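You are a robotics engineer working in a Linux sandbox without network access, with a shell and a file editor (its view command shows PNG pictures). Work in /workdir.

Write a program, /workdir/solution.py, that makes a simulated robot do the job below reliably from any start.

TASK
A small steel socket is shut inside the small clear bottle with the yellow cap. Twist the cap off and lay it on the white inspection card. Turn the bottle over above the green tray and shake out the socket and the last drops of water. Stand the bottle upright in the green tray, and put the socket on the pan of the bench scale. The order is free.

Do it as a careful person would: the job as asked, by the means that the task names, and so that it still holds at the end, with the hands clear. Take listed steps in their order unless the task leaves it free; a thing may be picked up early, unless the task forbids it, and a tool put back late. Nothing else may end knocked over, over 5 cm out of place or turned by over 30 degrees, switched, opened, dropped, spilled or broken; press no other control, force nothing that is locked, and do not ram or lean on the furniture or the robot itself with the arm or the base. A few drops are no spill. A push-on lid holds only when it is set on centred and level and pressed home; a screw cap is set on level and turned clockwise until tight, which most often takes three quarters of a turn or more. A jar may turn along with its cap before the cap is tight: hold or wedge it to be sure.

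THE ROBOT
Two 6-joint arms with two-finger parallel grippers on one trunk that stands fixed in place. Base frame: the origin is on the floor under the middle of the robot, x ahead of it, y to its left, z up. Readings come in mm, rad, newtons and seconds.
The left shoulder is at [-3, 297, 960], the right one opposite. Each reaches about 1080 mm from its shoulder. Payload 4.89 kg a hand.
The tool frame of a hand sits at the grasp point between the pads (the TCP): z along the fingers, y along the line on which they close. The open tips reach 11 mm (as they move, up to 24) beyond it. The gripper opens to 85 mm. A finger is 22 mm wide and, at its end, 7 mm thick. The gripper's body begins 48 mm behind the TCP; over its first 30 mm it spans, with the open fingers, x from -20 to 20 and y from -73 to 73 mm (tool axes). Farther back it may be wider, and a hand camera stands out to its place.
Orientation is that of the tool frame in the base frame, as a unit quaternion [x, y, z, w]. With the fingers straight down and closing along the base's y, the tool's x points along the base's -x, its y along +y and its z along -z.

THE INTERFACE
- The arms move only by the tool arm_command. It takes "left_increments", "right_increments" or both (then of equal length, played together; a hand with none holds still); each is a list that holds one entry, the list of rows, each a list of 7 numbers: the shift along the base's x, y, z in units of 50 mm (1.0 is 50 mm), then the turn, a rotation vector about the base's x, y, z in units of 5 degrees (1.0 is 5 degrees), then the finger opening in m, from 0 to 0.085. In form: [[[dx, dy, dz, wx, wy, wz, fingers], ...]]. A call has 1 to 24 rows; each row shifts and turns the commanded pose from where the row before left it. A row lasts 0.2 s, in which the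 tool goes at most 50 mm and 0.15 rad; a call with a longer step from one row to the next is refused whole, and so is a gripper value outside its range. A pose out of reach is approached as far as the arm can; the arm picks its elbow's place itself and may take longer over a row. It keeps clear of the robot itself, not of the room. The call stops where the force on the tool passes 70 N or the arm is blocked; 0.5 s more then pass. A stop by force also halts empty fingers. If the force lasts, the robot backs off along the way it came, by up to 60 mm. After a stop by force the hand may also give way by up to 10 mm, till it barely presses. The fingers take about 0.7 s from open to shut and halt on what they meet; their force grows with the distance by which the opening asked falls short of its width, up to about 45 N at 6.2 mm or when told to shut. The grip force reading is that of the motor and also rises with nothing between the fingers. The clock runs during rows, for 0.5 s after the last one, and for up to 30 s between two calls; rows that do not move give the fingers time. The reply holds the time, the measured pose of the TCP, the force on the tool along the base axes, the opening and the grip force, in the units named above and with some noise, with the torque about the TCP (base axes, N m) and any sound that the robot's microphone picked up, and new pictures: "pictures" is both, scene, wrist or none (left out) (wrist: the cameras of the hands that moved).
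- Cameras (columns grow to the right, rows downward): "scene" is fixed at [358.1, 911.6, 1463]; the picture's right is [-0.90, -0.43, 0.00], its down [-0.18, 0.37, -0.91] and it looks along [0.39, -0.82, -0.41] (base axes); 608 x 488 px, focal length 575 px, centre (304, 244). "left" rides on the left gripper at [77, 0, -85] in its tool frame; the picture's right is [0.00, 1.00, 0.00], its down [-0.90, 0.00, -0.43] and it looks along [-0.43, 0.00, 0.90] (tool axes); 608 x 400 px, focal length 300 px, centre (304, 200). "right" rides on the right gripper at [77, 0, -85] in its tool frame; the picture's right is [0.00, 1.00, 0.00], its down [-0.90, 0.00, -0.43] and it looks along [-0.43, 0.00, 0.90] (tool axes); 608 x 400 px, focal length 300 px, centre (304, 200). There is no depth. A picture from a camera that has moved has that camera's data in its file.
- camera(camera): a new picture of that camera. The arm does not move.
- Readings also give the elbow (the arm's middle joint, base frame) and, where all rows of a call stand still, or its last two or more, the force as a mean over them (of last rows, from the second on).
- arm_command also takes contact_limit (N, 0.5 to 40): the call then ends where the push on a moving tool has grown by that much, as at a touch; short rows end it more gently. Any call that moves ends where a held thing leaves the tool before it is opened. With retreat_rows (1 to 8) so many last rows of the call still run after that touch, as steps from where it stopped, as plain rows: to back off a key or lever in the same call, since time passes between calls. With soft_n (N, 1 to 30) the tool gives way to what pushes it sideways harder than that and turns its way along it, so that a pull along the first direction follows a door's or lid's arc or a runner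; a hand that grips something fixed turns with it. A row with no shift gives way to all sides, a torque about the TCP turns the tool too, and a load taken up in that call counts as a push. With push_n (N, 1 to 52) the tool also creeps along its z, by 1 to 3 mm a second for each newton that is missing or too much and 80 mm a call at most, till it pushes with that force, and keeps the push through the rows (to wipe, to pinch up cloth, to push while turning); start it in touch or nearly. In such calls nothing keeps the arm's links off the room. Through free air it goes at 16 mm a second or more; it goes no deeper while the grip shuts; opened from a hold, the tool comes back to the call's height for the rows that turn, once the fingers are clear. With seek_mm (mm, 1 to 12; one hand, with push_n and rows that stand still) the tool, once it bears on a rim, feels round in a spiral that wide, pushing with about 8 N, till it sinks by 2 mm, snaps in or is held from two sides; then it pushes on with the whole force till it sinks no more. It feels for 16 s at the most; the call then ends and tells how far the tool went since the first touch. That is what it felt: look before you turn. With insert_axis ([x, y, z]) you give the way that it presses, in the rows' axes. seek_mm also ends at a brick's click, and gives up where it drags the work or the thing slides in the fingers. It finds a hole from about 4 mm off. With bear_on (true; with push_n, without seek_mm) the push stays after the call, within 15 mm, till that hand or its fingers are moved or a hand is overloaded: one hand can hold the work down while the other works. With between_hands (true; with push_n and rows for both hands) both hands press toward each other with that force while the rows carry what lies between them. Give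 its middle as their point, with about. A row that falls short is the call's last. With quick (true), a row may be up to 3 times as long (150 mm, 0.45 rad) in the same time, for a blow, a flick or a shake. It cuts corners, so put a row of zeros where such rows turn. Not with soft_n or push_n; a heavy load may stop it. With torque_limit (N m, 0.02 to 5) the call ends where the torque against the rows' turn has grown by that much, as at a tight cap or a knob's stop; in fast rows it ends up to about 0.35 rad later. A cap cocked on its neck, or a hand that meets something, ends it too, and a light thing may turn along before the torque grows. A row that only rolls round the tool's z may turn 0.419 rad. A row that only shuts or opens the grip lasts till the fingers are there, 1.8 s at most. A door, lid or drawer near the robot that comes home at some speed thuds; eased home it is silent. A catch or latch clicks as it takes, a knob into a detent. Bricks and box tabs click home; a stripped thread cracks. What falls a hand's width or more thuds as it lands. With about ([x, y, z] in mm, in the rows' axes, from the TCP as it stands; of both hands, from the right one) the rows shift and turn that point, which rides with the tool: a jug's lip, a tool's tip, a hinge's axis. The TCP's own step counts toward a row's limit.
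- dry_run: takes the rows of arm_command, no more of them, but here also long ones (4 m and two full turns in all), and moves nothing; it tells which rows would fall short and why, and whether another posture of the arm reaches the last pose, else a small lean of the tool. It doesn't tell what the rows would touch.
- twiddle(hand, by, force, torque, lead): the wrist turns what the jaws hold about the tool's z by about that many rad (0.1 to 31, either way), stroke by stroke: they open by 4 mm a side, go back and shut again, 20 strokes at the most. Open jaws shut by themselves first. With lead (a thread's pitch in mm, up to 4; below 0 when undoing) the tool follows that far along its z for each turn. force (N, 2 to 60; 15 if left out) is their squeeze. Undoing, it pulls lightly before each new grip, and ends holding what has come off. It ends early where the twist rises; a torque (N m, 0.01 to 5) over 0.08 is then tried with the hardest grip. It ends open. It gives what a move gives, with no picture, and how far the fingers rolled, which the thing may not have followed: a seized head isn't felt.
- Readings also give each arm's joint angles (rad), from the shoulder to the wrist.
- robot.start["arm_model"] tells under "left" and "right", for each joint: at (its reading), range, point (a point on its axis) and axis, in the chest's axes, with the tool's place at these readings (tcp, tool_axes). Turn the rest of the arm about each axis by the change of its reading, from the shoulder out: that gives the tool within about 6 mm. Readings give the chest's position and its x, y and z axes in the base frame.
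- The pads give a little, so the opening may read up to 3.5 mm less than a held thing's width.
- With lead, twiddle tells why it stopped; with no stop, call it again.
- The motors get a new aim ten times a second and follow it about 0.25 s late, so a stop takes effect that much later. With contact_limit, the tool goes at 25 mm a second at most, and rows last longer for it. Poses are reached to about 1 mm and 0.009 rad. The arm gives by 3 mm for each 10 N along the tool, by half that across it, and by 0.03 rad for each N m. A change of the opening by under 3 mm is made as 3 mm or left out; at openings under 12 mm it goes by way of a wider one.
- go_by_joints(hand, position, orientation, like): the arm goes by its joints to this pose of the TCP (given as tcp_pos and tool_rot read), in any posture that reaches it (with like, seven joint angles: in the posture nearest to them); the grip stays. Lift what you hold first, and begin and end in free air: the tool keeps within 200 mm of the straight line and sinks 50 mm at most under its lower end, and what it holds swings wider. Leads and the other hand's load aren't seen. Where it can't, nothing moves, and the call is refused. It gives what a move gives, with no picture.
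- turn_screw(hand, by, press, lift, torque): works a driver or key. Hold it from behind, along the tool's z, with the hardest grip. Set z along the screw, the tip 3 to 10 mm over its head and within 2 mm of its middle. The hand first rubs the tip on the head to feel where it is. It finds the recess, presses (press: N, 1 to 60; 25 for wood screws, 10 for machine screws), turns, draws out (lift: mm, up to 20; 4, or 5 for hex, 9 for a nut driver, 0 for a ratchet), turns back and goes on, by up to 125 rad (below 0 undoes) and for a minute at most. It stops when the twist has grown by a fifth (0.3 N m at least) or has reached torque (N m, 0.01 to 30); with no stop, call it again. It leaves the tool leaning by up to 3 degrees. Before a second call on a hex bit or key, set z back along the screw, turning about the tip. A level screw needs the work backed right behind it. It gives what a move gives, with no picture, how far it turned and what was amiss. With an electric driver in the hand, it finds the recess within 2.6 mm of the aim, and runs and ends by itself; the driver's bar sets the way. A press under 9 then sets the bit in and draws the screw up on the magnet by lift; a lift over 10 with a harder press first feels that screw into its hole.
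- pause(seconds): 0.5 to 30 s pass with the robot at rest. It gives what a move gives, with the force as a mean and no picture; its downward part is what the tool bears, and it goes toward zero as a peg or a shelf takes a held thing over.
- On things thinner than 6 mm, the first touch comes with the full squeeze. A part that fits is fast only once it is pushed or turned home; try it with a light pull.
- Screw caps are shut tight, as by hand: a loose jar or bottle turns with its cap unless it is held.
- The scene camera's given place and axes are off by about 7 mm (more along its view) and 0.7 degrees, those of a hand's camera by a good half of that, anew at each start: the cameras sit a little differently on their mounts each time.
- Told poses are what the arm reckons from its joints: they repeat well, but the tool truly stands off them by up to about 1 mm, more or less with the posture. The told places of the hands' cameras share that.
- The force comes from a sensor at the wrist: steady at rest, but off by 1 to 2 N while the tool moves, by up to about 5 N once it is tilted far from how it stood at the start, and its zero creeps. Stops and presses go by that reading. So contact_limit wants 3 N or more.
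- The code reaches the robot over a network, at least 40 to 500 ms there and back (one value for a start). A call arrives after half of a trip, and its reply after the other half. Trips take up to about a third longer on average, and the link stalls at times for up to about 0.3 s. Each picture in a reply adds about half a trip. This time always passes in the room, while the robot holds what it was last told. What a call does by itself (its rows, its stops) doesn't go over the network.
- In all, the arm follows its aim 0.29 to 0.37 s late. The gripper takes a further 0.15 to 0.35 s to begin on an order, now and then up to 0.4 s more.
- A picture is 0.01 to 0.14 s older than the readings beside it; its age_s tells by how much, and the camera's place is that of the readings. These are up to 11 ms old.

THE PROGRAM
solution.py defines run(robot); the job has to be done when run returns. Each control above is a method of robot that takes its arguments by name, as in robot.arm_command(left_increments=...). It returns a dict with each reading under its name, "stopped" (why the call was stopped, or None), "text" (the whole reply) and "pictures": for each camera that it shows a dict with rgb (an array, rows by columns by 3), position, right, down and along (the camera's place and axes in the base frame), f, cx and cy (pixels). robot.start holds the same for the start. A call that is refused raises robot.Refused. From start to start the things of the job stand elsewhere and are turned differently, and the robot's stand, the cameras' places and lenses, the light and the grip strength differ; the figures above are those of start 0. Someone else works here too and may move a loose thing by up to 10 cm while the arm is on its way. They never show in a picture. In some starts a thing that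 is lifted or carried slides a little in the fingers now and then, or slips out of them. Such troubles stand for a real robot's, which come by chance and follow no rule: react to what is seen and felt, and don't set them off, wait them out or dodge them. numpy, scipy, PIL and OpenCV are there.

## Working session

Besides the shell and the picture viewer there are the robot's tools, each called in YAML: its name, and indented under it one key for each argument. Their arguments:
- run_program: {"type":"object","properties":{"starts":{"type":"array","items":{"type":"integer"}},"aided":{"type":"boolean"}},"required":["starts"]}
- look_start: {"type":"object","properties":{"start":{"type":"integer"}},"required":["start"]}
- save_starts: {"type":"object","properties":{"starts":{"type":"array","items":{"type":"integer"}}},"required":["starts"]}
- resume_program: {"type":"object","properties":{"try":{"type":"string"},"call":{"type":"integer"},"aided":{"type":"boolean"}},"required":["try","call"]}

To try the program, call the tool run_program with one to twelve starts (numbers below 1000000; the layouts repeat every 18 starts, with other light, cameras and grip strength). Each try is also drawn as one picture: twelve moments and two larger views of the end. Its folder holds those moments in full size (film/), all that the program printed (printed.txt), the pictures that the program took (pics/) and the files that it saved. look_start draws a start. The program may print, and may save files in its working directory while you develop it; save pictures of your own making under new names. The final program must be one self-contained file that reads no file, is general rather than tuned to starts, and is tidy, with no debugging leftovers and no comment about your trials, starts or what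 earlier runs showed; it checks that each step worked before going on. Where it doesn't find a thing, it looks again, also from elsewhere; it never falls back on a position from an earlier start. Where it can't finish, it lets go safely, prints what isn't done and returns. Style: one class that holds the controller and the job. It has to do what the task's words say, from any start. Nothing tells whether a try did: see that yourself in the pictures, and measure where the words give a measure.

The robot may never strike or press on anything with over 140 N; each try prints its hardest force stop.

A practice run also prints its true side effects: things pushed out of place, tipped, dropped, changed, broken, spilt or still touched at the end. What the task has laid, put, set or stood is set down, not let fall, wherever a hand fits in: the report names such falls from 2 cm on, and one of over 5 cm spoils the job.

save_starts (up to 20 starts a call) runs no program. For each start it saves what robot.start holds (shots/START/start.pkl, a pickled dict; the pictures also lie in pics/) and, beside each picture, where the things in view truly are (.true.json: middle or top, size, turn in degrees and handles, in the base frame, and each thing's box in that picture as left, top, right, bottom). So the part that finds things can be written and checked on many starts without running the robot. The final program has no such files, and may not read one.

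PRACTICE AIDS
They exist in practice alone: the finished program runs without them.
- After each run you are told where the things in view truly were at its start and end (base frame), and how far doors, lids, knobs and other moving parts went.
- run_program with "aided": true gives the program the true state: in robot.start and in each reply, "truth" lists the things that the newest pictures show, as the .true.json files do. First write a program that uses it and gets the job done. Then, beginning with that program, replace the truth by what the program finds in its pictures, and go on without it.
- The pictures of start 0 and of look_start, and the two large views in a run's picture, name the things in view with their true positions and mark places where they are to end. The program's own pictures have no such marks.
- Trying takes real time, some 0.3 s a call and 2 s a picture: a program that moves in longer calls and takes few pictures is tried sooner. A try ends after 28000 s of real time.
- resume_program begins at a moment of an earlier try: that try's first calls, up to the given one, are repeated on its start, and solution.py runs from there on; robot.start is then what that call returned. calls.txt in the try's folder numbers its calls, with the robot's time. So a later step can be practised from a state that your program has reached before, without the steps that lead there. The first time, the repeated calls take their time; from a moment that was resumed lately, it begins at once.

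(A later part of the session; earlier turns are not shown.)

```bash
cd /workdir && sed -n 1,420p dev/p2_job.py
```

```text
# ---------------------------------------------------------------------------- the job

# What marks the flat things: feature, its least step, size, height and visible skirt.
FLAT_THINGS = {"card": (paleness, 0.10, CARD_SIZE, CARD_HEIGHT, 0.0),
               "scale": (paleness, 0.10, SCALE_SIZE, SCALE_HEIGHT, 0.0),
               "tray": (greenness, 0.12, TRAY_SIZE, TRAY_HEIGHT, TRAY_HEIGHT)}

# Places and leans from which each hand's camera takes in its half of the bench.
LOOKOUTS = {LEFT: [([600, 300, 1250], 0.1), ([560, 100, 1260], 0.2), ([560, 480, 1260], 0.2)],
            RIGHT: [([600, -340, 1280], 0.26), ([560, -150, 1280], 0.2), ([560, -520, 1280], 0.2)]}

# The left arm's joints with the hand pointing down, and with it level.
DOWNWARD_POSTURE = [0.0, 0.1, 0.0, 1.2, 1.3, 1.57, 0.0]
LEVEL_POSTURE = [0.5, 0.3, 0.0, 1.5, 0.3, -1.3, 0.0]
LEVEL_REACH = 1020.0        # of the level left hand, from its arm's base
LOWEST_LEVEL_HAND = 58.0    # above the tray's floor, when pitched to clear the rim
OVERHEAD = 270.0            # above the bench, where a downward hand clears the bottle
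LEANS = (0.0, 0.15, 0.3, 0.45)      # of a downward hand, to reach far or to clear the bottle
CAP_GRIP = 12.0             # the TCP above the top of a gripped cap

# In the tray's frame.  The arm passes over the fourth corner, so the bottle isn't stood there.
POURING_SPOT = (-15, -50)
STANDING_SPOTS = ((110, 65), (110, -65), (-110, -65))


class SocketJob:
    """The controller of both arms and the steps of the job.

    A step raises RuntimeError when something goes wrong.  It is then begun again, and first
    finds and takes up whatever is no longer in hand.
    """

    def __init__(self, robot):
        self.robot = robot
        self.state = dict(robot.start)
        chest = np.array(robot.start["chest position"])
        self.base = {hand: chest + robot.start["arm_model"][hand]["point"][0] for hand in LOOKOUTS}
        self.aim = {hand: self.pose(hand) for hand in LOOKOUTS}
        self.opening = dict.fromkeys(LOOKOUTS, FULL_OPENING)
        self.mount = {}         # how far each hand's camera sits off its told place
        self.balance = {}       # and the gains that take out its colour cast
        self.bench = None       # height of the bench top
        self.frames = {}        # flat things as last seen: (middle of the top, yaw)
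        self.unscrewed = False
        self.hold = WAIST       # how far above its foot the left hand has the bottle
        self.bottle = None      # its foot, while it stands in the tray
        self.socket = None      # where it was seen in the tray

    def work(self):
        plan = [("look over the bench", self.survey),
                ("twist the cap off", self.open_bottle),
                ("lay the cap on the card", self.lay_cap),
                ("shake the socket and the water out over the tray", self.empty_bottle),
                ("stand the bottle in the tray", self.stand_bottle),
                ("put the socket on the scale", self.weigh_socket),
                ("see that all is still in its place", self.confirm)]
        for index, (name, step) in enumerate(plan):
            if not self.attempt(name, step):
                for hand in (RIGHT, LEFT):
                    self.attempt(f"let go with the {hand} hand", lambda: self.let_go(hand), 2)
                print("Not done: " + "; ".join(name for name, _ in plan[index:]))
                return
        print("The job is done.")

    def attempt(self, name, step, tries=4):
        for _ in range(tries):
            try:
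                step()
                return True
            except (RuntimeError, self.robot.Refused) as trouble:
                print(f"Trying to {name}: {trouble}")
        return False

    # ------------------------------------------------------------------------ moving

    def call(self, control, **arguments):
        reply = getattr(self.robot, control)(**arguments)
        self.state.update(reply)
        return reply

    def pose(self, hand):
        return (np.array(self.state[hand + "_tcp_pos"], float),
                Rotation.from_quat(self.state[hand + "_tool_rot"]).as_matrix())

    def place(self, hand):
        return self.aim[hand][0]

    def holds(self, hand):
        return self.opening[hand] == 0 and self.state[hand + "_grip_width"] > 8

    def is_level(self, hand):
        return self.aim[hand][1][2, 2] > -0.5

    def play(self, hand, poses, **options):
        """Run one row to each pose.  Gives why the arm stopped early, or None."""
        for first in range(0, len(poses), 24):
            rows = []
            for place, tool in poses[first:first + 24]:
                turn = Rotation.from_matrix(tool @ self.aim[hand][1].T).as_rotvec()
                rows.append(np.r_[(place - self.place(hand)) / 50, np.degrees(turn) / 5,
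                                  self.opening[hand] / 1000].tolist())
                self.aim[hand] = place, tool
            stopped = self.call("arm_command", **{hand + "_increments": [rows]}, **options)["stopped"]
            if stopped or np.linalg.norm(self.pose(hand)[0] - self.place(hand)) > 8:
                self.aim[hand] = self.pose(hand)
                return stopped or "it fell short of its aim"
        return None

    def follow(self, hand, poses, **options):
        """Go through the poses.  Gives whether a move with a contact limit ended at a touch."""
        loaded = self.holds(hand)
        stopped = self.play(hand, poses, **options)
        if loaded and stopped:
            self.play(hand, [self.aim[hand]] * 2)
        if loaded and not self.holds(hand):
            raise RuntimeError(f"the {hand} hand lost what it held")
        if stopped and "contact_limit" not in options:
            raise RuntimeError(f"the {hand} hand stopped: {stopped}")
        return bool(stopped)

    def move(self, hand, place=None, tool=None, step=35.0, **options):
        """Go in a straight line, turning evenly on the way."""
        start, axes = self.aim[hand]
        shift = np.zeros(3) if place is None else np.asarray(place, float) - start
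        turn = np.zeros(3) if tool is None else Rotation.from_matrix(tool @ axes.T).as_rotvec()
        count = int(max(np.linalg.norm(shift) / step, np.linalg.norm(turn) / 0.12)) + 1
        shares = np.arange(1, count + 1) / count
        return self.follow(hand, [(start + share * shift,
                                   Rotation.from_rotvec(share * turn).as_matrix() @ axes)
                                  for share in shares], **options)

    def rise(self, hand, z, step=25.0):
        """Go straight up to this height, if the hand is below it."""
        place, tool = self.aim[hand]
        if place[2] < z - 1:
            place = at_height(place, z)
            self.move(hand, place if self.is_level(hand) else self.reachable(hand, place, tool),
                      step=step)

    def feel_down(self, hand, z, limit=3.0):
        """Sink gently to this height at most.  Gives whether the hand or its load touched."""
        return self.move(hand, at_height(self.place(hand), z), step=1.2, contact_limit=limit)

    def grip(self, hand, opening):
        self.opening[hand] = opening
        self.play(hand, [self.aim[hand]] * 2)
        return self.state[hand + "_grip_width"]

    def reachable(self, hand, place, tool):
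        """The place, drawn in towards the arm's base as far as a hand from above needs."""
        wrist = place - WRIST_LENGTH * tool[:, 2] - self.base[hand]
        limit = np.hypot(np.sqrt(ARM_LENGTH ** 2 - wrist[2] ** 2) + WRIST_OFFSETS[0],
                         WRIST_OFFSETS[1])
        return place - at_height(wrist, 0) * max(0.0, 1 - limit / np.hypot(*wrist[:2]))

    def hover(self, hand, place, tool=from_above(), step=35.0):
        self.move(hand, self.reachable(hand, np.asarray(place, float), tool), tool, step)

    def turn_wrist(self, place, tool, posture):
        """Take the left hand from pointing down to level or back, high above the bench."""
        self.call("go_by_joints", hand=LEFT, position=[float(value) for value in place],
                  orientation=Rotation.from_matrix(tool).as_quat().tolist(), like=posture)
        self.aim[LEFT] = self.pose(LEFT)

    def let_go(self, hand):
        """Set down what the hand holds where it is, and draw the hand clear."""
        if not self.is_level(hand):
            if self.holds(hand):
                self.feel_down(hand, self.bench + TIP_REACH)
            self.grip(hand, FULL_OPENING)
            self.rise(hand, 1200)
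        elif self.holds(hand):
            if self.aim[hand][1][2, 0] < 0.98:
                self.carry_bottle(self.in_tray(POURING_SPOT))
            self.feel_down(hand, self.bench + LOWEST_LEVEL_HAND + 25, limit=4)
            self.release_bottle()

    # ------------------------------------------------------------------------ looking

    def look(self, camera):
        """A new view, with the camera's place corrected and the robot masked."""
        view = dict(self.call("camera", camera=camera)["pictures"][camera])
        view["rgb"] = np.maximum(view["rgb"] * self.balance[camera], view["rgb"] * (view["rgb"] > 250))
        view["axes"] = np.array([view["right"], view["down"], view["along"]])
        view["clear"] = np.ones(view["rgb"].shape[:2], bool)
        for hand in LOOKOUTS:
            place, tool = self.aim[hand]
            if hand == camera:
                view["tool"] = view["axes"].T @ CAMERA_AXES
                view["tcp"] = view["position"] - view["tool"] @ CAMERA_PLACE
                view["position"] = view["position"] + view["tool"] @ self.mount[hand]
                hide_hand(view, self.state[hand + "_grip_width"], self.holds(hand))
            else:
                hide_rod(view, place - 20 * tool[:, 2], place - 300 * tool[:, 2], 60)
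        if self.bottle is not None:
            hide_rod(view, self.bottle, self.bottle + BOTTLE_HEIGHT * UP, BOTTLE_RADIUS + 2)
        elif camera != LEFT and self.is_level(LEFT) and self.holds(LEFT):
            place, tool = self.aim[LEFT]
            hide_rod(view, place - (self.hold + 8) * tool[:, 0],
                     place + (BOTTLE_HEIGHT - self.hold) * tool[:, 0], BOTTLE_RADIUS + 6)
        return view

    def lookouts(self, hand, places=(), height=OVERHEAD):
        """Views from above each of the places, and then of the hand's half of the bench."""
        poses = [(at_height(place, self.bench + height), 0.0) for place in places]
        for place, lean in poses + LOOKOUTS[hand]:
            self.rise(hand, 1150)
            self.hover(hand, place, from_above(0, lean))
            yield self.look(hand)

    def spot(self, name, view, span=None):
        """Look for a flat thing within span of its last place, or all over the view."""
        feature, contrast, size, height, skirt = FLAT_THINGS[name]
        last = self.frames.get(name)
        if span is None or last is None:
            last, span = (on_level(view, [view["cx"], view["cy"]], self.bench + height), 0.0), 300
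        score, frame = find_rectangle(view, feature, contrast, size, skirt, last, span)
        self.note(name, score, *frame)  # DEV
        # Less of it need show where it hasn't moved.
        found = score > (0.5 if name in self.frames and apart(frame[0], last[0]) < 12 else 0.65)
        if found or span == 0:
            self.frames[name] = frame
        return found

    def search(self, name, hand):
        if not any(self.spot(name, view) for view in self.lookouts(hand)):
            raise RuntimeError(f"the {name} isn't to be seen")

    def settle_over(self, name, hand, offsets, goal):
        """Come down over goal() on a flat thing, looking anew at each offset from it."""
        if name not in self.frames:
            self.search(name, hand)
        for offset in offsets:
            for _ in range(4):
                aimed = goal()
                self.hover(hand, aimed + offset)
                if not self.spot(name, self.look(hand), 130):
                    del self.frames[name]
                    raise RuntimeError(f"the {name} is no longer where it was")
                if apart(goal(), aimed) < 10:
                    break

    def watch_tray(self):
        """A view of the tray from the right hand, which keeps clear of the left."""
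        self.rise(RIGHT, 1150)
        for x in (620, 700, 540):
            self.move(RIGHT, [x, min(self.frames["tray"][0][1] - 380, -40), 1250],
                      from_above(1.22, 0.44))
            view = self.look(RIGHT)
            if self.spot("tray", view, 130):
                if "scale" not in self.frames:
                    self.spot("scale", view)
                return view
        raise RuntimeError("the tray isn't to be seen")

    def in_tray(self, coordinates):
        """A point on the tray's floor."""
        return at_height(from_frame(self.frames["tray"], coordinates), self.bench + TRAY_FLOOR)

    def pan(self):
        """The frame of the scale's pan."""
        return from_frame(self.frames["scale"], (PAN_OFFSET, 0)), self.frames["scale"][1]

    def ground(self, points):
        """Height of what lies under each point."""
        heights = np.zeros(np.shape(points)[:-1])
        for name, (_, _, size, height, _) in FLAT_THINGS.items():
            if name in self.frames:
                heights = np.where(covers(self.frames[name], size, points), height, heights)
        floor = covers(self.frames["tray"], TRAY_SIZE, points, -TRAY_WALL)
        return self.bench + np.where(floor, TRAY_FLOOR, heights)

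    def survey(self):
        for hand, ((place, lean), *_) in LOOKOUTS.items():
            self.hover(hand, place, from_above(0, lean))
            picture = self.call("camera", camera=hand)["pictures"][hand]
            self.mount[hand] = mount_error([picture, self.robot.start["pictures"][hand]])
            self.balance[hand] = white_balance(picture)

    # ------------------------------------------------------------------------ small things

    def has_room(self, hand, tips, tool, opening, margin):
        """Whether the hand gets its fingertips to a place, clear of all edges and the bottle."""
        half = [FINGER_WIDTH / 2 + margin, opening / 2 + FINGER_THICKNESS + margin, TRAY_HEIGHT]
        fingers = tips + (grid(steps(1, 0.25), steps(1, 0.1), [0, -0.5, -1]) * half) @ tool.T
        place = tips - TIP_REACH * tool[:, 2]
        return ((self.ground(fingers) < fingers[:, 2] + 2).all()
                and all(apart(self.reachable(hand, point, tool), point) < 1
                        for point in (place, place - 50 * tool[:, 2]))
                and (self.bottle is None or all(
                    apart(place + tool @ part, self.bottle) > BOTTLE_RADIUS + radius + 2 * margin
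                    for part, radius in HAND_PARTS)))

    def plan_grip(self, hand, place, yaw, length, width):
        """The best (fingertips' place, tool, opening) to pinch a small thing.

        Where the fingers have no room, it is a pose to set them shut on top of the thing.
        """
        options = grid(np.radians(np.arange(-180, 180, 15)), LEANS, steps(8, 4), [10, 6, 4], [5, 2])
        skew, lean, shift, gap, margin = options.T
        turn = np.abs(wrapped(yaw + skew))
        cost = (6 * np.abs(np.sin(2 * skew)) + 3 * np.abs(np.sin(skew)) + 0.3 * turn + 10 * lean
                + 0.2 * np.abs(shift) - 0.3 * gap - 0.6 * margin)
        for skew, lean, shift, gap, margin in options[turn < 2.4][np.argsort(cost[turn < 2.4])]:
            opening = length * abs(np.sin(skew)) + width * abs(np.cos(skew)) + 2 * gap
            tips = place + shift * heading(yaw + skew) + (3 + FINGER_WIDTH / 2 * np.sin(lean)) * UP
            if self.has_room(hand, tips, from_above(yaw + skew, lean), opening, margin):
                return tips, from_above(yaw + skew, lean), opening
        tray = self.frames["tray"]
        room = np.array(TRAY_SIZE) / 2 - TRAY_WALL - [FINGER_WIDTH / 2 + 3, FINGER_THICKNESS + 3]
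        tips = self.in_tray(np.clip(in_frame(tray, place), -room, room)) + SOCKET_RADIUS * UP
        for lean, turn in grid(LEANS, [0, np.pi / 2, -np.pi / 2]):
            tool = from_above(tray[1] + turn, lean)
            if covers(tray, TRAY_SIZE, place) and self.has_room(hand, tips, tool, 0, 1):
                return tips, tool, 0
        raise RuntimeError("there's no room for the fingers")

    def draw_out(self, hand, place, yaw):
        """Press on a thing in a corner of the tray, and slide or roll it away from the walls."""
        tray = self.frames["tray"]
        way = from_frame(tray, -np.sign(in_frame(tray, place))) - tray[0]
        along = heading(yaw) * (heading(yaw) @ way)
        start, tool = self.aim[hand]
        self.play(hand, [(start + step * (way + along), tool) for step in range(1, 11)], push_n=4)
        self.aim[hand] = self.pose(hand)[0], tool

    def pick_up(self, hand, seen, find):
        """Come down over a small thing, looking anew at each height.  Gives whether it is held."""
        self.rise(hand, self.bench + OVERHEAD)
        for height in (OVERHEAD, 120, 70, 70, 70):
            tips, tool, opening = self.plan_grip(hand, *seen)
            place = tips + height * tool[:, 2] / tool[2, 2]
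            if height == 70 and np.linalg.norm(place - self.place(hand)) < 4:
                break
            self.hover(hand, place, tool)
            view = self.look(hand)
            self.spot("tray", view, 0)
            near = [other for other in find(view) if apart(other[0], seen[0]) < 40]
            if not near and height > 70:
                return False
            seen = near[0] if near else seen        # close up, the hand's shadow may hide it
            self.note("seen", *seen)  # DEV
        self.grip(hand, opening)
        self.move(hand, tips - (TIP_REACH + TRAY_HEIGHT) * tool[:, 2], tool)
        place = tips - TIP_REACH * tool[:, 2]
        touched = self.move(hand, place, step=1.2, contact_limit=3)
        self.note("tips", self.place(hand) - place, opening, tool[2, 2], look=hand)  # DEV
        if opening == 0:
            self.draw_out(hand, *seen[:2])
        elif np.linalg.norm(self.place(hand) - place) < 4:
            self.move(hand, self.place(hand) + 2 * touched * UP)
            if 10 < self.grip(hand, 0) < 35:
                return True
            self.grip(hand, opening)
        self.move(hand, self.place(hand) - 50 * tool[:, 2])
        self.grip(hand, 56)
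        return False

    def fetch(self, hand, name, find, places):
        """Look for a small thing from one place after another, and lift it clear of the tray."""
        self.grip(hand, 56)
        if not any(self.pick_up(hand, seen, find)
                   for view in self.lookouts(hand, places) for seen in find(view)):
            raise RuntimeError(f"the {name} isn't to be had")
        self.rise(hand, self.bench + TRAY_HEIGHT + TIP_REACH + 20, step=12)

    # ------------------------------------------------------------------------ the cap

    def caps_in_reach(self, view):
        return [cap for cap in find_caps(view) if apart(cap, self.base[RIGHT]) < 950
                and apart(cap, self.base[LEFT]) < 1250]

    def loose_caps(self, view):
        """Sightings of a cap that lies on the bench or on a flat thing."""
        found = []
        for cap in self.caps_in_reach(view):
            level = self.ground(along_sight(view, cap, self.bench + CAP_HEIGHT))
            if abs(cap[2] - level) < 70:
                place = at_height(along_sight(view, cap, level + CAP_HEIGHT), level)
                found.append((place, 0.0, 2 * CAP_RADIUS, 2 * CAP_RADIUS))
        return found

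    def centre_over_cap(self, cap, height, top=None):
        """Hover over a cap until two looks in a row agree on its place."""
        for _ in range(5):
            self.hover(RIGHT, cap + height * UP)
            view = self.look(RIGHT)
            caps = [other if top is None else along_sight(view, other, top)
                    for other in self.caps_in_reach(view) if np.linalg.norm(other - cap) < 140]
            if not caps:
                break
            before, cap = cap, min(caps, key=lambda other: np.linalg.norm(other - cap))
            self.note("cap", cap)  # DEV
            if apart(before, cap) < 4:
                return cap
        raise RuntimeError("the cap is no longer where it was")

    def grip_bottle_cap(self, cap):
        """Feel how high the cap on the bottle is, and shut the right hand on it."""
        cap = self.centre_over_cap(cap, 90)
        self.grip(RIGHT, 0)
        self.move(RIGHT, cap + (TIP_REACH + 14) * UP, step=15)
        if not self.feel_down(RIGHT, cap[2] + TIP_REACH - 14):
            raise RuntimeError("the fingers missed the cap")
        top = self.place(RIGHT)[2] - TIP_REACH
        self.rise(RIGHT, top + 42)
        self.grip(RIGHT, 56)
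        cap = self.centre_over_cap(at_height(cap, top), 42, top)
        self.move(RIGHT, cap + 30 * UP)
        blocked = self.move(RIGHT, cap + CAP_GRIP * UP, step=4, contact_limit=4)
        if blocked or not 27 < self.grip(RIGHT, 0) < 35:
            self.grip(RIGHT, 56)
            raise RuntimeError("the fingers didn't get round the cap")
        if not self.holds(LEFT):
            self.bench = top - CAPPED_HEIGHT
            self.note("bench", self.bench)  # DEV

    def grip_bottle(self, waist):
```

```bash
cd /workdir && sed -n '421,$p' dev/p2_job.py
```

```text
        """Shut the level left hand round the bottle, coming from its arm's base."""
        yaw = bearing(waist - self.base[LEFT])
        self.grip(LEFT, FULL_OPENING)
        if not self.is_level(LEFT):
            self.turn_wrist([600, 50, 1220], from_side(yaw), LEVEL_POSTURE)
        self.move(LEFT, waist - 200 * heading(yaw) + 60 * UP, from_side(yaw))
        self.move(LEFT, waist - 70 * heading(yaw))
        self.move(LEFT, waist - 3 * heading(yaw), step=15)
        if not 52 < self.grip(LEFT, 0) < 68:
            self.grip(LEFT, FULL_OPENING)
            self.move(LEFT, waist - 120 * heading(yaw), step=20)
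            raise RuntimeError("the fingers didn't get round the bottle")

    def unscrew(self):
        for _ in range(4):
            reply = self.call("twiddle", hand=RIGHT, by=-8, force=40, torque=2, lead=-3)
            self.aim[RIGHT] = self.pose(RIGHT)
            if "come off" in (reply["stopped"] or ""):
                self.unscrewed = True
                if not self.move(RIGHT, self.place(RIGHT) + 15 * UP, step=5, contact_limit=8):
                    return
        self.grip(RIGHT, 56)
        raise RuntimeError("the cap doesn't come off")

    def open_bottle(self):
        if not self.holds(RIGHT):
            self.grip(RIGHT, FULL_OPENING)
            if self.unscrewed:
                # The cap has slipped out.  Unless it is back on the neck, the bottle is open.
                view = next(self.lookouts(RIGHT, [self.place(LEFT)], OVERHEAD + 60))
                caps = [cap for cap in find_caps(view) if cap[2] > self.bench + 2 * WAIST - 25]
                if not caps:
                    return
            else:
                caps = next(filter(None, map(self.caps_in_reach, self.lookouts(RIGHT))), None)
                if not caps:
                    raise RuntimeError("the bottle isn't to be seen")
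            self.grip_bottle_cap(caps[0])
        if "tray" not in self.frames:
            self.search("tray", LEFT)
        if not self.holds(LEFT):
            away = self.place(RIGHT) - self.base[LEFT]
            excess = np.hypot(*away[:2]) - LEVEL_REACH
            if excess > 15:
                self.move(RIGHT, self.place(RIGHT) + 8 * UP, step=5)
                self.move(RIGHT, self.place(RIGHT) - excess * heading(bearing(away)), step=10)
            self.grip_bottle(self.place(RIGHT) - (CAP_GRIP + CAPPED_HEIGHT - WAIST) * UP)
        self.unscrew()
        self.hover(RIGHT, at_height(self.place(RIGHT), self.bench + BOTTLE_HEIGHT + 95), step=25)

    def cap_is_on_card(self):
        self.hover(RIGHT, self.frames["card"][0] + 170 * UP)
        view = self.look(RIGHT)
        return self.spot("card", view, 130) and any(
            covers(self.frames["card"], (50, 50), cap[0]) for cap in self.loose_caps(view))

    def lay_cap(self):
        if self.holds(LEFT):
            self.carry_bottle(self.in_tray(POURING_SPOT))
        if not self.holds(RIGHT):
            below = self.place(RIGHT)
            self.watch_tray()
            self.fetch(RIGHT, "cap", self.loose_caps, [below])
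        if "card" not in self.frames:
            self.spot("card", self.look(RIGHT))
        self.settle_over("card", RIGHT, (200 * UP, 90 * UP), lambda: self.frames["card"][0])
        card = self.frames["card"][0]
        self.move(RIGHT, card + (CAP_HEIGHT + CAP_GRIP + 16) * UP, step=20)
        self.feel_down(RIGHT, card[2] + TIP_REACH - 6)
        self.grip(RIGHT, 56)
        if not self.cap_is_on_card():
            raise RuntimeError("the cap isn't on the card")

    # ------------------------------------------------------------------------ the bottle

    def see_hold(self):
        """See how far the bottle has slid in the left hand."""
        view = self.look(LEFT)
        place, tool = view["tcp"], view["tool"]
        score, foot, axis = find_bottle(view, place - 5 * tool[:, 2], tool, (72, 0, 12), 0.24)
        self.hold = (place - foot) @ axis
        self.note("hold", self.hold, score, np.degrees(axis @ tool[:, 2]))  # DEV

    def bottle_pose(self, x, y, yaw, roll):
        """The left hand's pose with the bottle rolled and its mouth over (x, y), clear of the rim."""
        tool = from_side(yaw, -roll)
        to_foot, to_mouth = max(self.hold, WAIST), BOTTLE_HEIGHT - min(self.hold, WAIST)
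        height = max(122, to_foot * np.cos(roll) + BOTTLE_RADIUS * np.sin(roll) + 42,
                     -to_mouth * np.cos(roll) + CAP_RADIUS * np.sin(roll) + 38)
        place = np.array([x, y, 0]) - (BOTTLE_HEIGHT - WAIST) * tool[:, 0]
        return at_height(place, self.bench + TRAY_FLOOR + height), tool

    def carry_bottle(self, spot, roll=0.0):
        """Bring the bottle's mouth over a spot in short legs, lifting it wherever it has slid."""
        place, tool = self.aim[LEFT]
        start = np.r_[(place + (BOTTLE_HEIGHT - WAIST) * tool[:, 0])[:2], bearing(tool[:, 2]),
                      bearing(tool[2])]
        goal = np.r_[spot[:2], np.clip(self.frames["tray"][1], -0.3, 0.3), roll]
        legs = round(np.linalg.norm((goal - start) / [45, 45, 0.3, 0.3]) + 0.4)
        for station in np.linspace(start, goal, legs + 1):
            for _ in range(3):
                touched = self.move(LEFT, *self.bottle_pose(*station), step=12, contact_limit=4)
                self.see_hold()
                self.rise(LEFT, self.bottle_pose(*station)[0][2] - 6, step=12)
                if not touched:
                    break
            else:
                raise RuntimeError("something is in the bottle's way")

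    def carry_over_tray(self, coordinates):
        """Bring the upright bottle over a point of the tray.  Gives whether the socket shows."""
        if not self.holds(LEFT):
            raise RuntimeError("the bottle isn't in hand")
        for _ in range(4):
            spot = self.in_tray(coordinates)
            self.carry_bottle(spot)
            view = self.watch_tray()
            if apart(spot, self.in_tray(coordinates)) < 12:
                sockets = find_steel_on_green(view, spot[2], within_rim(view, self.frames["tray"]))
                if sockets:
                    self.socket = sockets[0][0]
                return bool(sockets)
        raise RuntimeError("the tray doesn't keep still")

    def empty_bottle(self):
        for _ in range(3):
            self.carry_over_tray(POURING_SPOT)
            for stroke in (40, 100, 100):
                self.carry_bottle(self.in_tray(POURING_SPOT), 3.0)
                place, tool = self.aim[LEFT]
                self.follow(LEFT, [(place + stroke * UP, tool), (place, tool)] * 4, quick=True)
                self.follow(LEFT, [(place, tool)] * 8)
            if self.carry_over_tray(POURING_SPOT) or self.carry_over_tray(STANDING_SPOTS[0]):
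                return

    def release_bottle(self):
        yaw = bearing(self.aim[LEFT][1][:, 2])
        self.grip(LEFT, FULL_OPENING)
        self.rise(LEFT, self.bench + WAIST, step=12)
        self.move(LEFT, self.place(LEFT) - 90 * heading(yaw), from_side(yaw), step=20)

    def bottle_stands(self, near, span):
        """Whether the left camera shows the bottle upright in the tray, within span of a point."""
        view = self.look(LEFT)
        score, foot, _ = find_bottle(view, near + WAIST * UP,
                                     from_side(bearing(near - view["position"])), (0, span, span))
        self.note("standing", score, foot)  # DEV
        found = score > 0.38 + span / 400       # a wider search finds better fits by chance
        self.bottle = foot if found else near
        return found and covers(self.frames["tray"], TRAY_SIZE, foot, -BOTTLE_RADIUS / 2)

    def stand_bottle(self):
        socket = self.in_tray(POURING_SPOT) if self.socket is None else self.socket
        corner = max(STANDING_SPOTS, key=lambda other: apart(self.in_tray(other), socket))
        if self.carry_over_tray(corner) and apart(self.socket, self.in_tray(corner)) < 110:
            raise RuntimeError("the socket lies where the bottle was to stand")
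        spot = self.in_tray(corner)
        place, tool = self.aim[LEFT]
        # A hand that has the bottle near its foot is pitched to keep the wrist off the rim.
        pitch = np.clip((92 - self.hold) / 200, 0, 0.1)
        tool = tool @ Rotation.from_rotvec([0, -pitch, 0]).as_matrix()
        above = at_height(place, spot[2] + max(self.hold, LOWEST_LEVEL_HAND) + 12)
        touched = (self.move(LEFT, above, tool, step=10, contact_limit=4)
                   or self.feel_down(LEFT, spot[2] + LOWEST_LEVEL_HAND, limit=4))
        self.see_hold()
        self.note("stood", self.place(LEFT) - spot, touched)  # DEV
        if touched and self.place(LEFT)[2] - spot[2] > self.hold + 12:
            self.socket = spot
            raise RuntimeError("the bottle's foot isn't on the tray's floor")
        self.release_bottle()
        if not self.bottle_stands(spot, 45):
            raise RuntimeError("the bottle doesn't stand")

    # ------------------------------------------------------------------------ the socket

    def sockets_in_tray(self, view):
        return [seen for seen in find_steel_on_green(view, self.bench + TRAY_FLOOR)
                if covers(self.frames["tray"], TRAY_SIZE, seen[0], 5)]

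    def sockets_on_pan(self, view):
        return [seen for seen in find_steel_on_pale(view, self.bench + SCALE_HEIGHT)
                if covers(self.pan(), PAN_SIZE, seen[0])]

    def sockets(self, view):
        """Sightings of the socket in the tray, on the pan and on the bench round about them."""
        between = (self.in_tray((0, 0)) + self.pan()[0]) / 2
        on_bench = [seen for seen in find_steel_on_pale(view, self.bench)
                    if self.ground(seen[0]) < self.bench + 1 and apart(seen[0], between) < 280]
        return [(place, yaw, SOCKET_LENGTH if length > 22 else 2 * SOCKET_RADIUS, 2 * SOCKET_RADIUS)
                for place, yaw, length, _ in
                self.sockets_in_tray(view) + self.sockets_on_pan(view) + on_bench]

    def carry_round_bottle(self, goal):
        """Take the downward left hand over a place at its present height, clear of the bottle."""
        start = self.place(LEFT)
        way = start, bearing(goal - start)
        ahead, aside = in_frame(way, self.bottle)
        if 0 < ahead < apart(start, goal) and abs(aside) < 150:
            self.hover(LEFT, from_frame(way, (ahead, aside - np.copysign(150, aside))),
                       self.aim[LEFT][1], step=25)
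        self.hover(LEFT, at_height(goal, start[2]), step=25)

    def socket_is_on_pan(self, height):
        self.hover(LEFT, self.pan()[0] + [-40, 0, height])
        view = self.look(LEFT)
        return self.spot("scale", view, 130) and any(
            covers(self.pan(), PAN_SIZE, seen[0], -15) for seen in self.sockets_on_pan(view))

    def weigh_socket(self):
        self.rise(RIGHT, 1150)
        self.hover(RIGHT, LOOKOUTS[RIGHT][0][0])
        if self.is_level(LEFT):
            self.move(LEFT, [min(560, self.place(LEFT)[0]), self.place(LEFT)[1], 1250])
            self.turn_wrist([560, 300, 1270], from_above(), DOWNWARD_POSTURE)
        if "scale" not in self.frames:
            self.search("scale", LEFT)
        if not self.holds(LEFT):
            first = self.place(LEFT) if self.socket is None else self.socket
            self.spot("tray", next(self.lookouts(LEFT, [self.in_tray((-100, 0))], OVERHEAD + 30)), 130)
            places = [first] + [self.in_tray(spot) for spot in grid([-80, 80], [-70, 70])]
            self.socket = None
            self.fetch(LEFT, "socket", self.sockets, places + [self.pan()[0]])
        self.carry_round_bottle(self.pan()[0])
        self.settle_over("scale", LEFT, [[-40, 0, 125]], lambda: self.pan()[0])
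        pan = self.pan()[0]
        self.move(LEFT, pan + (TIP_REACH + 18) * UP, step=20)
        self.feel_down(LEFT, pan[2] + TIP_REACH - 5)
        self.note("on pan", self.place(LEFT) - pan)  # DEV
        self.grip(LEFT, self.state["left_grip_width"] + 20)
        self.rise(LEFT, pan[2] + 70)
        if not self.socket_is_on_pan(150):
            raise RuntimeError("the socket isn't on the pan")

    def confirm(self):
        """Look at all three things once more, and put right what no longer holds."""
        if not self.socket_is_on_pan(OVERHEAD):
            self.weigh_socket()
        self.grip(LEFT, FULL_OPENING)
        self.rise(LEFT, self.bench + OVERHEAD + 30)
        self.hover(LEFT, self.bottle + [-80, 0, OVERHEAD + 30])
        if not self.bottle_stands(self.bottle, 12):
            self.stand_bottle()
        if not self.cap_is_on_card():
            self.lay_cap()
        self.rise(RIGHT, self.bench + OVERHEAD)


def run(robot):
    SocketJob(robot).work()
```

```bash
cd /workdir && cat dev/p3_dev.py dev/x5.py dev/mk.sh dev/tv.py dev/mkres.py dev/sum.py; ls; ls runs 2>/dev/null | tail -30
```

```text
# ---- development only
import pickle
np.set_printoptions(precision=1, suppress=True, linewidth=200)
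WATCH = ('water bottle', 'card', 'green finished parts tray', '10 mm socket', 'bench scale pan', 'lid')


class Dev(SocketJob):
    def __init__(self, robot):
        self.LOG = []; self.TXT = []; self.tag = 'start'; self.last = {}; self.n = 0; self.T = {}
        super().__init__(robot)
        for c, p in robot.start['pictures'].items():
            self.keep(c, p, robot.start.get('truth'))

    def keep(self, c, p, tr):
        self.LOG.append(dict(tag=self.tag, n=self.n, cam=c, pic=dict(p, rgb=cv2.imencode('.png', p['rgb'])[1]), truth=tr or [],
                             mount=dict(self.mount), balance=dict(self.balance), bench=self.bench, frames=dict(self.frames), aim=dict(self.aim), opening=dict(self.opening),
                             hold=self.hold, bottle=self.bottle, socket=self.socket, st={k: v for k, v in self.state.items() if k not in ('pictures', 'truth', 'text', 'arm_model')}))
        for t in tr or []:
            n = t['name']
            if n in WATCH:
                x = np.array(t.get('centre', t.get('top')))
                self.T[n] = t
                if n not in self.last or np.linalg.norm(x - self.last[n]) > 3:
                    self.TXT.append(f"      [{len(self.LOG)-1}] truth {n} {x} yaw {t.get('yaw')} tilt {t.get('tilt')}")
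                    self.last[n] = x

    def call(self, control, **a):
        import inspect
        names = [f.function for f in inspect.stack(0)[1:10]]
        names = [n for n in names if n not in ('play', 'follow', 'move', 'call', 'look', 'attempt', 'work', 'run', '<genexpr>', '<module>')]
        self.tag = '/'.join(names[:2])
        r = super().call(control, **a)
        self.n += 1
        if control == 'camera':
            self.keep(a['camera'], r['pictures'][a['camera']], r.get('truth'))
        else:
            h = a.get('hand') or ('left' if 'left_increments' in a else 'right')
            extra = [l for l in r['text'].split('chest axes')[-1].split('\n')[1:] if l.strip() and not l.startswith('stopped')]
            self.TXT.append(f"{self.n} {r['time']:.1f} {self.tag} {h} {np.array(r[h+'_tcp_pos'])} w {r[h+'_grip_width']} F {r[h+'_wrist_force']} {(r['stopped'] or '')[:110]} {extra or ''}")
        return r

    def note(self, *a, look=None):
        if look:
            self.call('camera', camera=look); self.LOG[-1]['tag'] = a[0]
        self.TXT.append('   note ' + ' '.join(str(np.round(np.asarray(x, float), 2)) if not isinstance(x, str) else x for x in a))


def run(robot):
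    job = Dev(robot)
    try:
        job.work()
        job.note('final', look='scene')
    finally:
        pickle.dump(job.LOG, open('log.pkl', 'wb'))
        open('log.txt', 'w').write('\n'.join(job.TXT) + '\n')

STARTS = {(373, 107, 1247): 0, (452, 143, 1204): 1, (369, 122, 1272): 2, (370, 116, 1244): 3, (366, 128, 1278): 4, (380, 78, 1304): 5, (447, 158, 1248): 6, (465, 91, 1204): 7, (377, 92, 1242): 8, (385, 47, 1262): 9, (370, 117, 1259): 10, (369, 120, 1248): 11, (369, 122, 1276): 12, (465, 98, 1204): 13, (455, 134, 1204): 14, (355, 155, 1276): 15, (365, 129, 1268): 16, (525, 197, 1203): 17, (368, 124, 1248): 18, (458, 125, 1204): 19, (374, 106, 1256): 20, (384, 62, 1245): 21, (371, 116, 1282): 22, (377, 93, 1289): 23, (360, 144, 1309): 24, (451, 146, 1233): 25, (378, 90, 1236): 26, (382, 68, 1281): 27, (452, 143, 1235): 28, (376, 98, 1303): 29, (451, 149, 1204): 30, (367, 129, 1308): 31, (364, 133, 1309): 32, (369, 121, 1313): 33, (444, 166, 1243): 34, (381, 75, 1242): 35, (442, 173, 1248): 36, (456, 128, 1204): 37}
def experiment(job, names):
    L_ = LEFT
    def truth():
        job.call('camera', camera=L_); return np.array(job.T['10 mm socket']['centre'])
    def take():
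        job.fetch(L_, 'socket', job.sockets, [job.pan()[0]])
    def put(p, yaw):
        job.rise(L_, job.bench + OVERHEAD); tool = from_above(yaw)
        job.hover(L_, at_height(p, job.bench + OVERHEAD), tool); job.hover(L_, p + 45 * UP, tool)
        job.feel_down(L_, p[2] + 20); job.grip(L_, job.state['left_grip_width'] + 8); job.rise(L_, p[2] + 70)
    def shove(a, b, yaw):
        tool = from_above(yaw, .3 if a[0] > 820 else 0); job.grip(L_, 0)
        job.hover(L_, a + 70 * UP, tool); job.hover(L_, a + 28 * UP, tool, step=10)
        job.move(L_, b + 28 * UP, step=2, contact_limit=3); job.move(L_, job.place(L_) + 3 * heading(bearing(a - b))); job.rise(L_, a[2] + 70)
    T = job.in_tray; ty = job.frames['tray'][1]
    def diag():
        put(T((-125, -80)), ty - np.pi / 4); shove(T((-108, -63)), T((-138, -93)), ty - np.pi / 4)
    def along():
        put(T((-115, 85)), ty); shove(T((-115, 60)), T((-115, 96)), ty); shove(T((-80, 105)), T((-125, 105)), ty)
    def foot():
        d = heading(bearing(T((0, 0)) - job.bottle)); put(at_height(job.bottle + 95 * d, T((0, 0))[2]), wrapped(bearing(d) + np.pi / 2, np.pi))
        y = wrapped(bearing(-d)); tool = from_above(y, .45); job.grip(L_, 0); b = at_height(job.bottle, T((0, 0))[2] + 32)
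        job.hover(L_, b + 140 * d + 40 * UP, tool); job.hover(L_, b + 140 * d, tool, step=10); job.move(L_, b + 76 * d, step=2, contact_limit=3); job.move(L_, b + 100 * d); job.rise(L_, 1000)
    def bench():
        put(at_height(T((-30, -150)), job.bench), 0.4)
    def bench2():
        put(at_height(job.pan()[0] + [-10, -115, 0], job.bench), -1.0)
    def far():
        c = -np.sign(in_frame(job.frames['tray'], job.bottle)[1]); put(T((105, 80 * c)), ty); shove(T((105, 55 * c)), T((105, 93 * c)), ty); shove(T((75, 104 * c)), T((120, 104 * c)), ty)
    def bench3():
        put(at_height(job.pan()[0] + [-60, 112, 0], job.bench), 1.2)
    for f in [dict(diag=diag, along=along, foot=foot, bench=bench, bench2=bench2, far=far, bench3=bench3)[n] for n in names]:
        try:
            take(); f()
        except RuntimeError as e:
            print('setup', f.__name__, e)
        job.grip(L_, 56); job.rise(L_, 1150)
        s = truth(); t = job.state['time']; job.note('EXP ' + f.__name__)
        print(f.__name__, s, in_frame(job.frames['tray'], s), job.T['10 mm socket']['yaw'], 'bottle', apart(s, job.bottle))
        job.socket = s if f not in (bench, bench2, bench3) else None
        ok = job.attempt('weigh', job.weigh_socket, 2)
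        print('  ->', ok, truth(), round(job.state['time'] - t), job.T['green finished parts tray']['centre'])

class Faulty(Dev):
    fault = None
    def follow(self, hand, poses, **options):
        import inspect
        names = [f.function for f in inspect.stack(0)[1:8]]
        if self.fault and hand == self.fault[0] and self.holds(hand) and self.fault[1] in names:
            for k, p in enumerate(poses):
                if self.fault[2](self, p, (k + 1) / len(poses)):
                    self.fault = None
                    self.play(hand, poses[:k + 1])
                    self.grip(hand, min(85, self.state[hand + '_grip_width'] + 16)); self.grip(hand, 0)
                    self.note('DROP', self.place(hand)); print('DROP at', self.place(hand))
                    if not self.holds(hand): raise RuntimeError('lost (injected)')
                    poses = poses[k + 1:] or [p]
                    break
        return super().follow(hand, poses, **options)
FAULTS = {28: (RIGHT, 'unscrew', lambda s, p, f: f == 1), 29: (RIGHT, 'open_bottle', lambda s, p, f: p[0][2] > s.bench + 300),
          30: (RIGHT, 'settle_over', lambda s, p, f: f > .6), 31: (RIGHT, 'settle_over', lambda s, p, f: p[0][2] < s.bench + 100),
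          32: (LEFT, 'carry_round_bottle', lambda s, p, f: not covers(s.frames['tray'], TRAY_SIZE, p[0], -12)),
          33: (LEFT, 'carry_round_bottle', lambda s, p, f: covers(s.frames['scale'], SCALE_SIZE, p[0], 15)),
          34: (LEFT, 'settle_over', lambda s, p, f: f == 1),
          37: (LEFT, 'empty_bottle', lambda s, p, f: bearing(p[1][2]) > 1.15)}
def run(robot):
    n = min(STARTS.items(), key=lambda kv: np.linalg.norm(np.subtract(kv[0], robot.start['left_tcp_pos'])))[1]
    job = Faulty(robot); job.fault = FAULTS.get(n)
    try:
        job.work()
        if n == 35: experiment(job, ['foot', 'far'])
        if n == 36: experiment(job, ['bench2', 'bench3'])
        if n == 37:
            for v in job.lookouts(RIGHT, [job.in_tray((0, -150))]): break
        job.note('final', look='scene')
    finally:
        pickle.dump(job.LOG, open('log.pkl', 'wb'))
        open('log.txt', 'w').write('\n'.join(job.TXT) + '\n')
#!/bin/bash
# mk.sh dev | final [extra file]
cd /workdir
if [ "$1" = final ]; then cat dev/p1_vision.py dev/p2_job.py | grep -v '# DEV$' > solution.py
else cat dev/p1_vision.py dev/p2_job.py dev/p3_dev.py $2 > solution.py; fi
python3 -m py_compile solution.py && wc -l solution.py
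import sys,time;sys.path.insert(0,'/workdir/dev')
from lg import L,sel,runs,mont
exec(open('/workdir/dev/p1_vision.py').read()+open('/workdir/dev/p2_job.py').read())
np.set_printoptions(precision=1,suppress=True,linewidth=200)
import pickle,functools
@functools.cache
def BAL(run):
    P=pickle.load(open('/workdir/dev/surv.pkl','rb'));n=run.split('start')[1]
    return {h:white_balance(P[n,h]) if (n,h) in P else np.ones(3) for h in(LEFT,RIGHT)}
class Replay(SocketJob):
    def __init__(s,e):
        s.e=e;s.state=dict(e['st']);s.aim=dict(e['aim']);s.opening=dict(e['opening']);s.mount=e['mount'] or {h:np.zeros(3) for h in(LEFT,RIGHT)}
        for h in(LEFT,RIGHT): s.mount.setdefault(h,np.zeros(3))
        s.bench=e['bench'] or 880;s.frames=dict(e['frames']);s.base={LEFT:np.array([60,420,960.]),RIGHT:np.array([60,-420,960.])};s.socket=e.get('socket');s.bottle=e.get('bottle');s.hold=e.get('hold',105)
        s.balance=e.get('balance') or BAL(e['run'])
    def call(s,c,**a): return {'pictures':{s.e['cam']:s.e['pic']}}
    def note(s,*a,**k): s.noted=a
def V(e): return Replay(e).look(e['cam'])
def T(e,n):
    t=e['T'].get(n);return None if t is None else np.array(t.get('centre',t.get('top')),float)
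def dy(a,b): return round((np.degrees(a)-b+90)%180-90,1)
def U(v): return np.clip(v['rgb'],0,255).astype(np.uint8)
def masked(v):
    im=U(v);im[~v['clear'],0]=255;return im
# mkres.py <run> <call> <experiment file>: solution.py for resume_program, with the job's state as it was
import sys,subprocess;sys.path.insert(0,'/workdir/dev')
from lg import L
import numpy as np
run,n,x=sys.argv[1],int(sys.argv[2]),sys.argv[3]
es=[e for e in L(run) if e['n']<=n]; e=es[-1]
nxt=[f for f in L(run) if f['n']>n]
fr=(nxt[0] if nxt else e)['frames'] if e['n']==n else e['frames']
from tv import BAL
st=dict(balance={h:v.tolist() for h,v in (e.get('balance') or BAL(run)).items()},bottle=None if e.get('bottle') is None else e['bottle'].tolist(),hold=float(e.get('hold',105)),mount={h:v.tolist() for h,v in e['mount'].items()},bench=None if e['bench'] is None else float(e['bench']),frames={k:(v[0].tolist(),float(v[1])) for k,v in fr.items()},
        opening={h:float(v) for h,v in e['opening'].items()},chest=list(map(float,e['st']['chest position'])))
open('/tmp/res.py','w').write(f'''
STATE = {st!r}
def restore(robot):
    robot.start.setdefault('arm_model', {{h: {{'point': [[60., 420. * s, 0.]]}} for h, s in (('left', 1), ('right', -1))}})
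    job = Dev(robot)
    job.mount = {{h: np.array(v) for h, v in STATE['mount'].items()}}; job.bench = STATE['bench']
    job.frames = {{k: (np.array(v[0]), v[1]) for k, v in STATE['frames'].items()}}; job.opening = dict(STATE['opening'])
    job.balance = {{h: np.array(v) for h, v in STATE['balance'].items()}}; job.hold = STATE['hold']
    job.bottle = STATE['bottle'] and np.array(STATE['bottle'])
    return job
def run(robot):
    job = restore(robot)
    try:
        experiment(job)
    finally:
        pickle.dump(job.LOG, open('log.pkl', 'wb'))
        open('log.txt', 'w').write('\\n'.join(job.TXT) + '\\n')
'''+open(x).read())
print('picture call',e['n'],e['tag'],st['opening'],list(fr))
subprocess.run(['/workdir/dev/mk.sh','dev','/tmp/res.py'])
import sys,glob,re
import numpy as np
for d in sorted(glob.glob(f'/workdir/runs/{sys.argv[1]}*'),key=lambda d:int(d.split('start')[-1])):
    t=open(d+'/log.txt').read().split('\n')
    f=lambda k:[l.split(k)[1].strip() for l in t if k in l]
    first=lambda k:' '.join(x.split()[0] for x in f(k))
    odd=[l[:170] for l in t if re.match(r'\d',l) and re.search(r'\] \S',l.split(' F ')[-1]) and ('as was asked' not in l or 'carry_bottle' in l) and 'come off' not in l]
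    H=np.array([[float(y) for y in x.split()] for x in f('note hold')]).reshape(-1,3)
    hs=[];
    for h in H[:,0]:
        if not hs or abs(h-hs[-1])>5: hs.append(round(h))
    print(d.split('/')[-1],'bench',first('note bench'),'hold',hs,'minsc',H[:,1].min() if len(H) else '','stood',f('note stood'),'standing',first('note standing'),'tips',f('note tips'),'pan',f('note on pan'))
    print('     scale',first('note scale'),'card',first('note card'),'tray',first('note tray'))
    for l in odd: print('    ',l)
__pycache__
dev
pics
runs
shots
solution.py
start0
021_start23
021_start24
021_start25
021_start26
021_start27
021_start7
021_start8
022_start10
022_start13
022_start14
022_start18
022_start21
022_start23
022_start24
022_start25
022_start26
022_start27
022_start7
022_start8
023_start7
024_start28
024_start29
024_start30
024_start31
024_start32
024_start33
024_start34
024_start35
024_start36
024_start37
```

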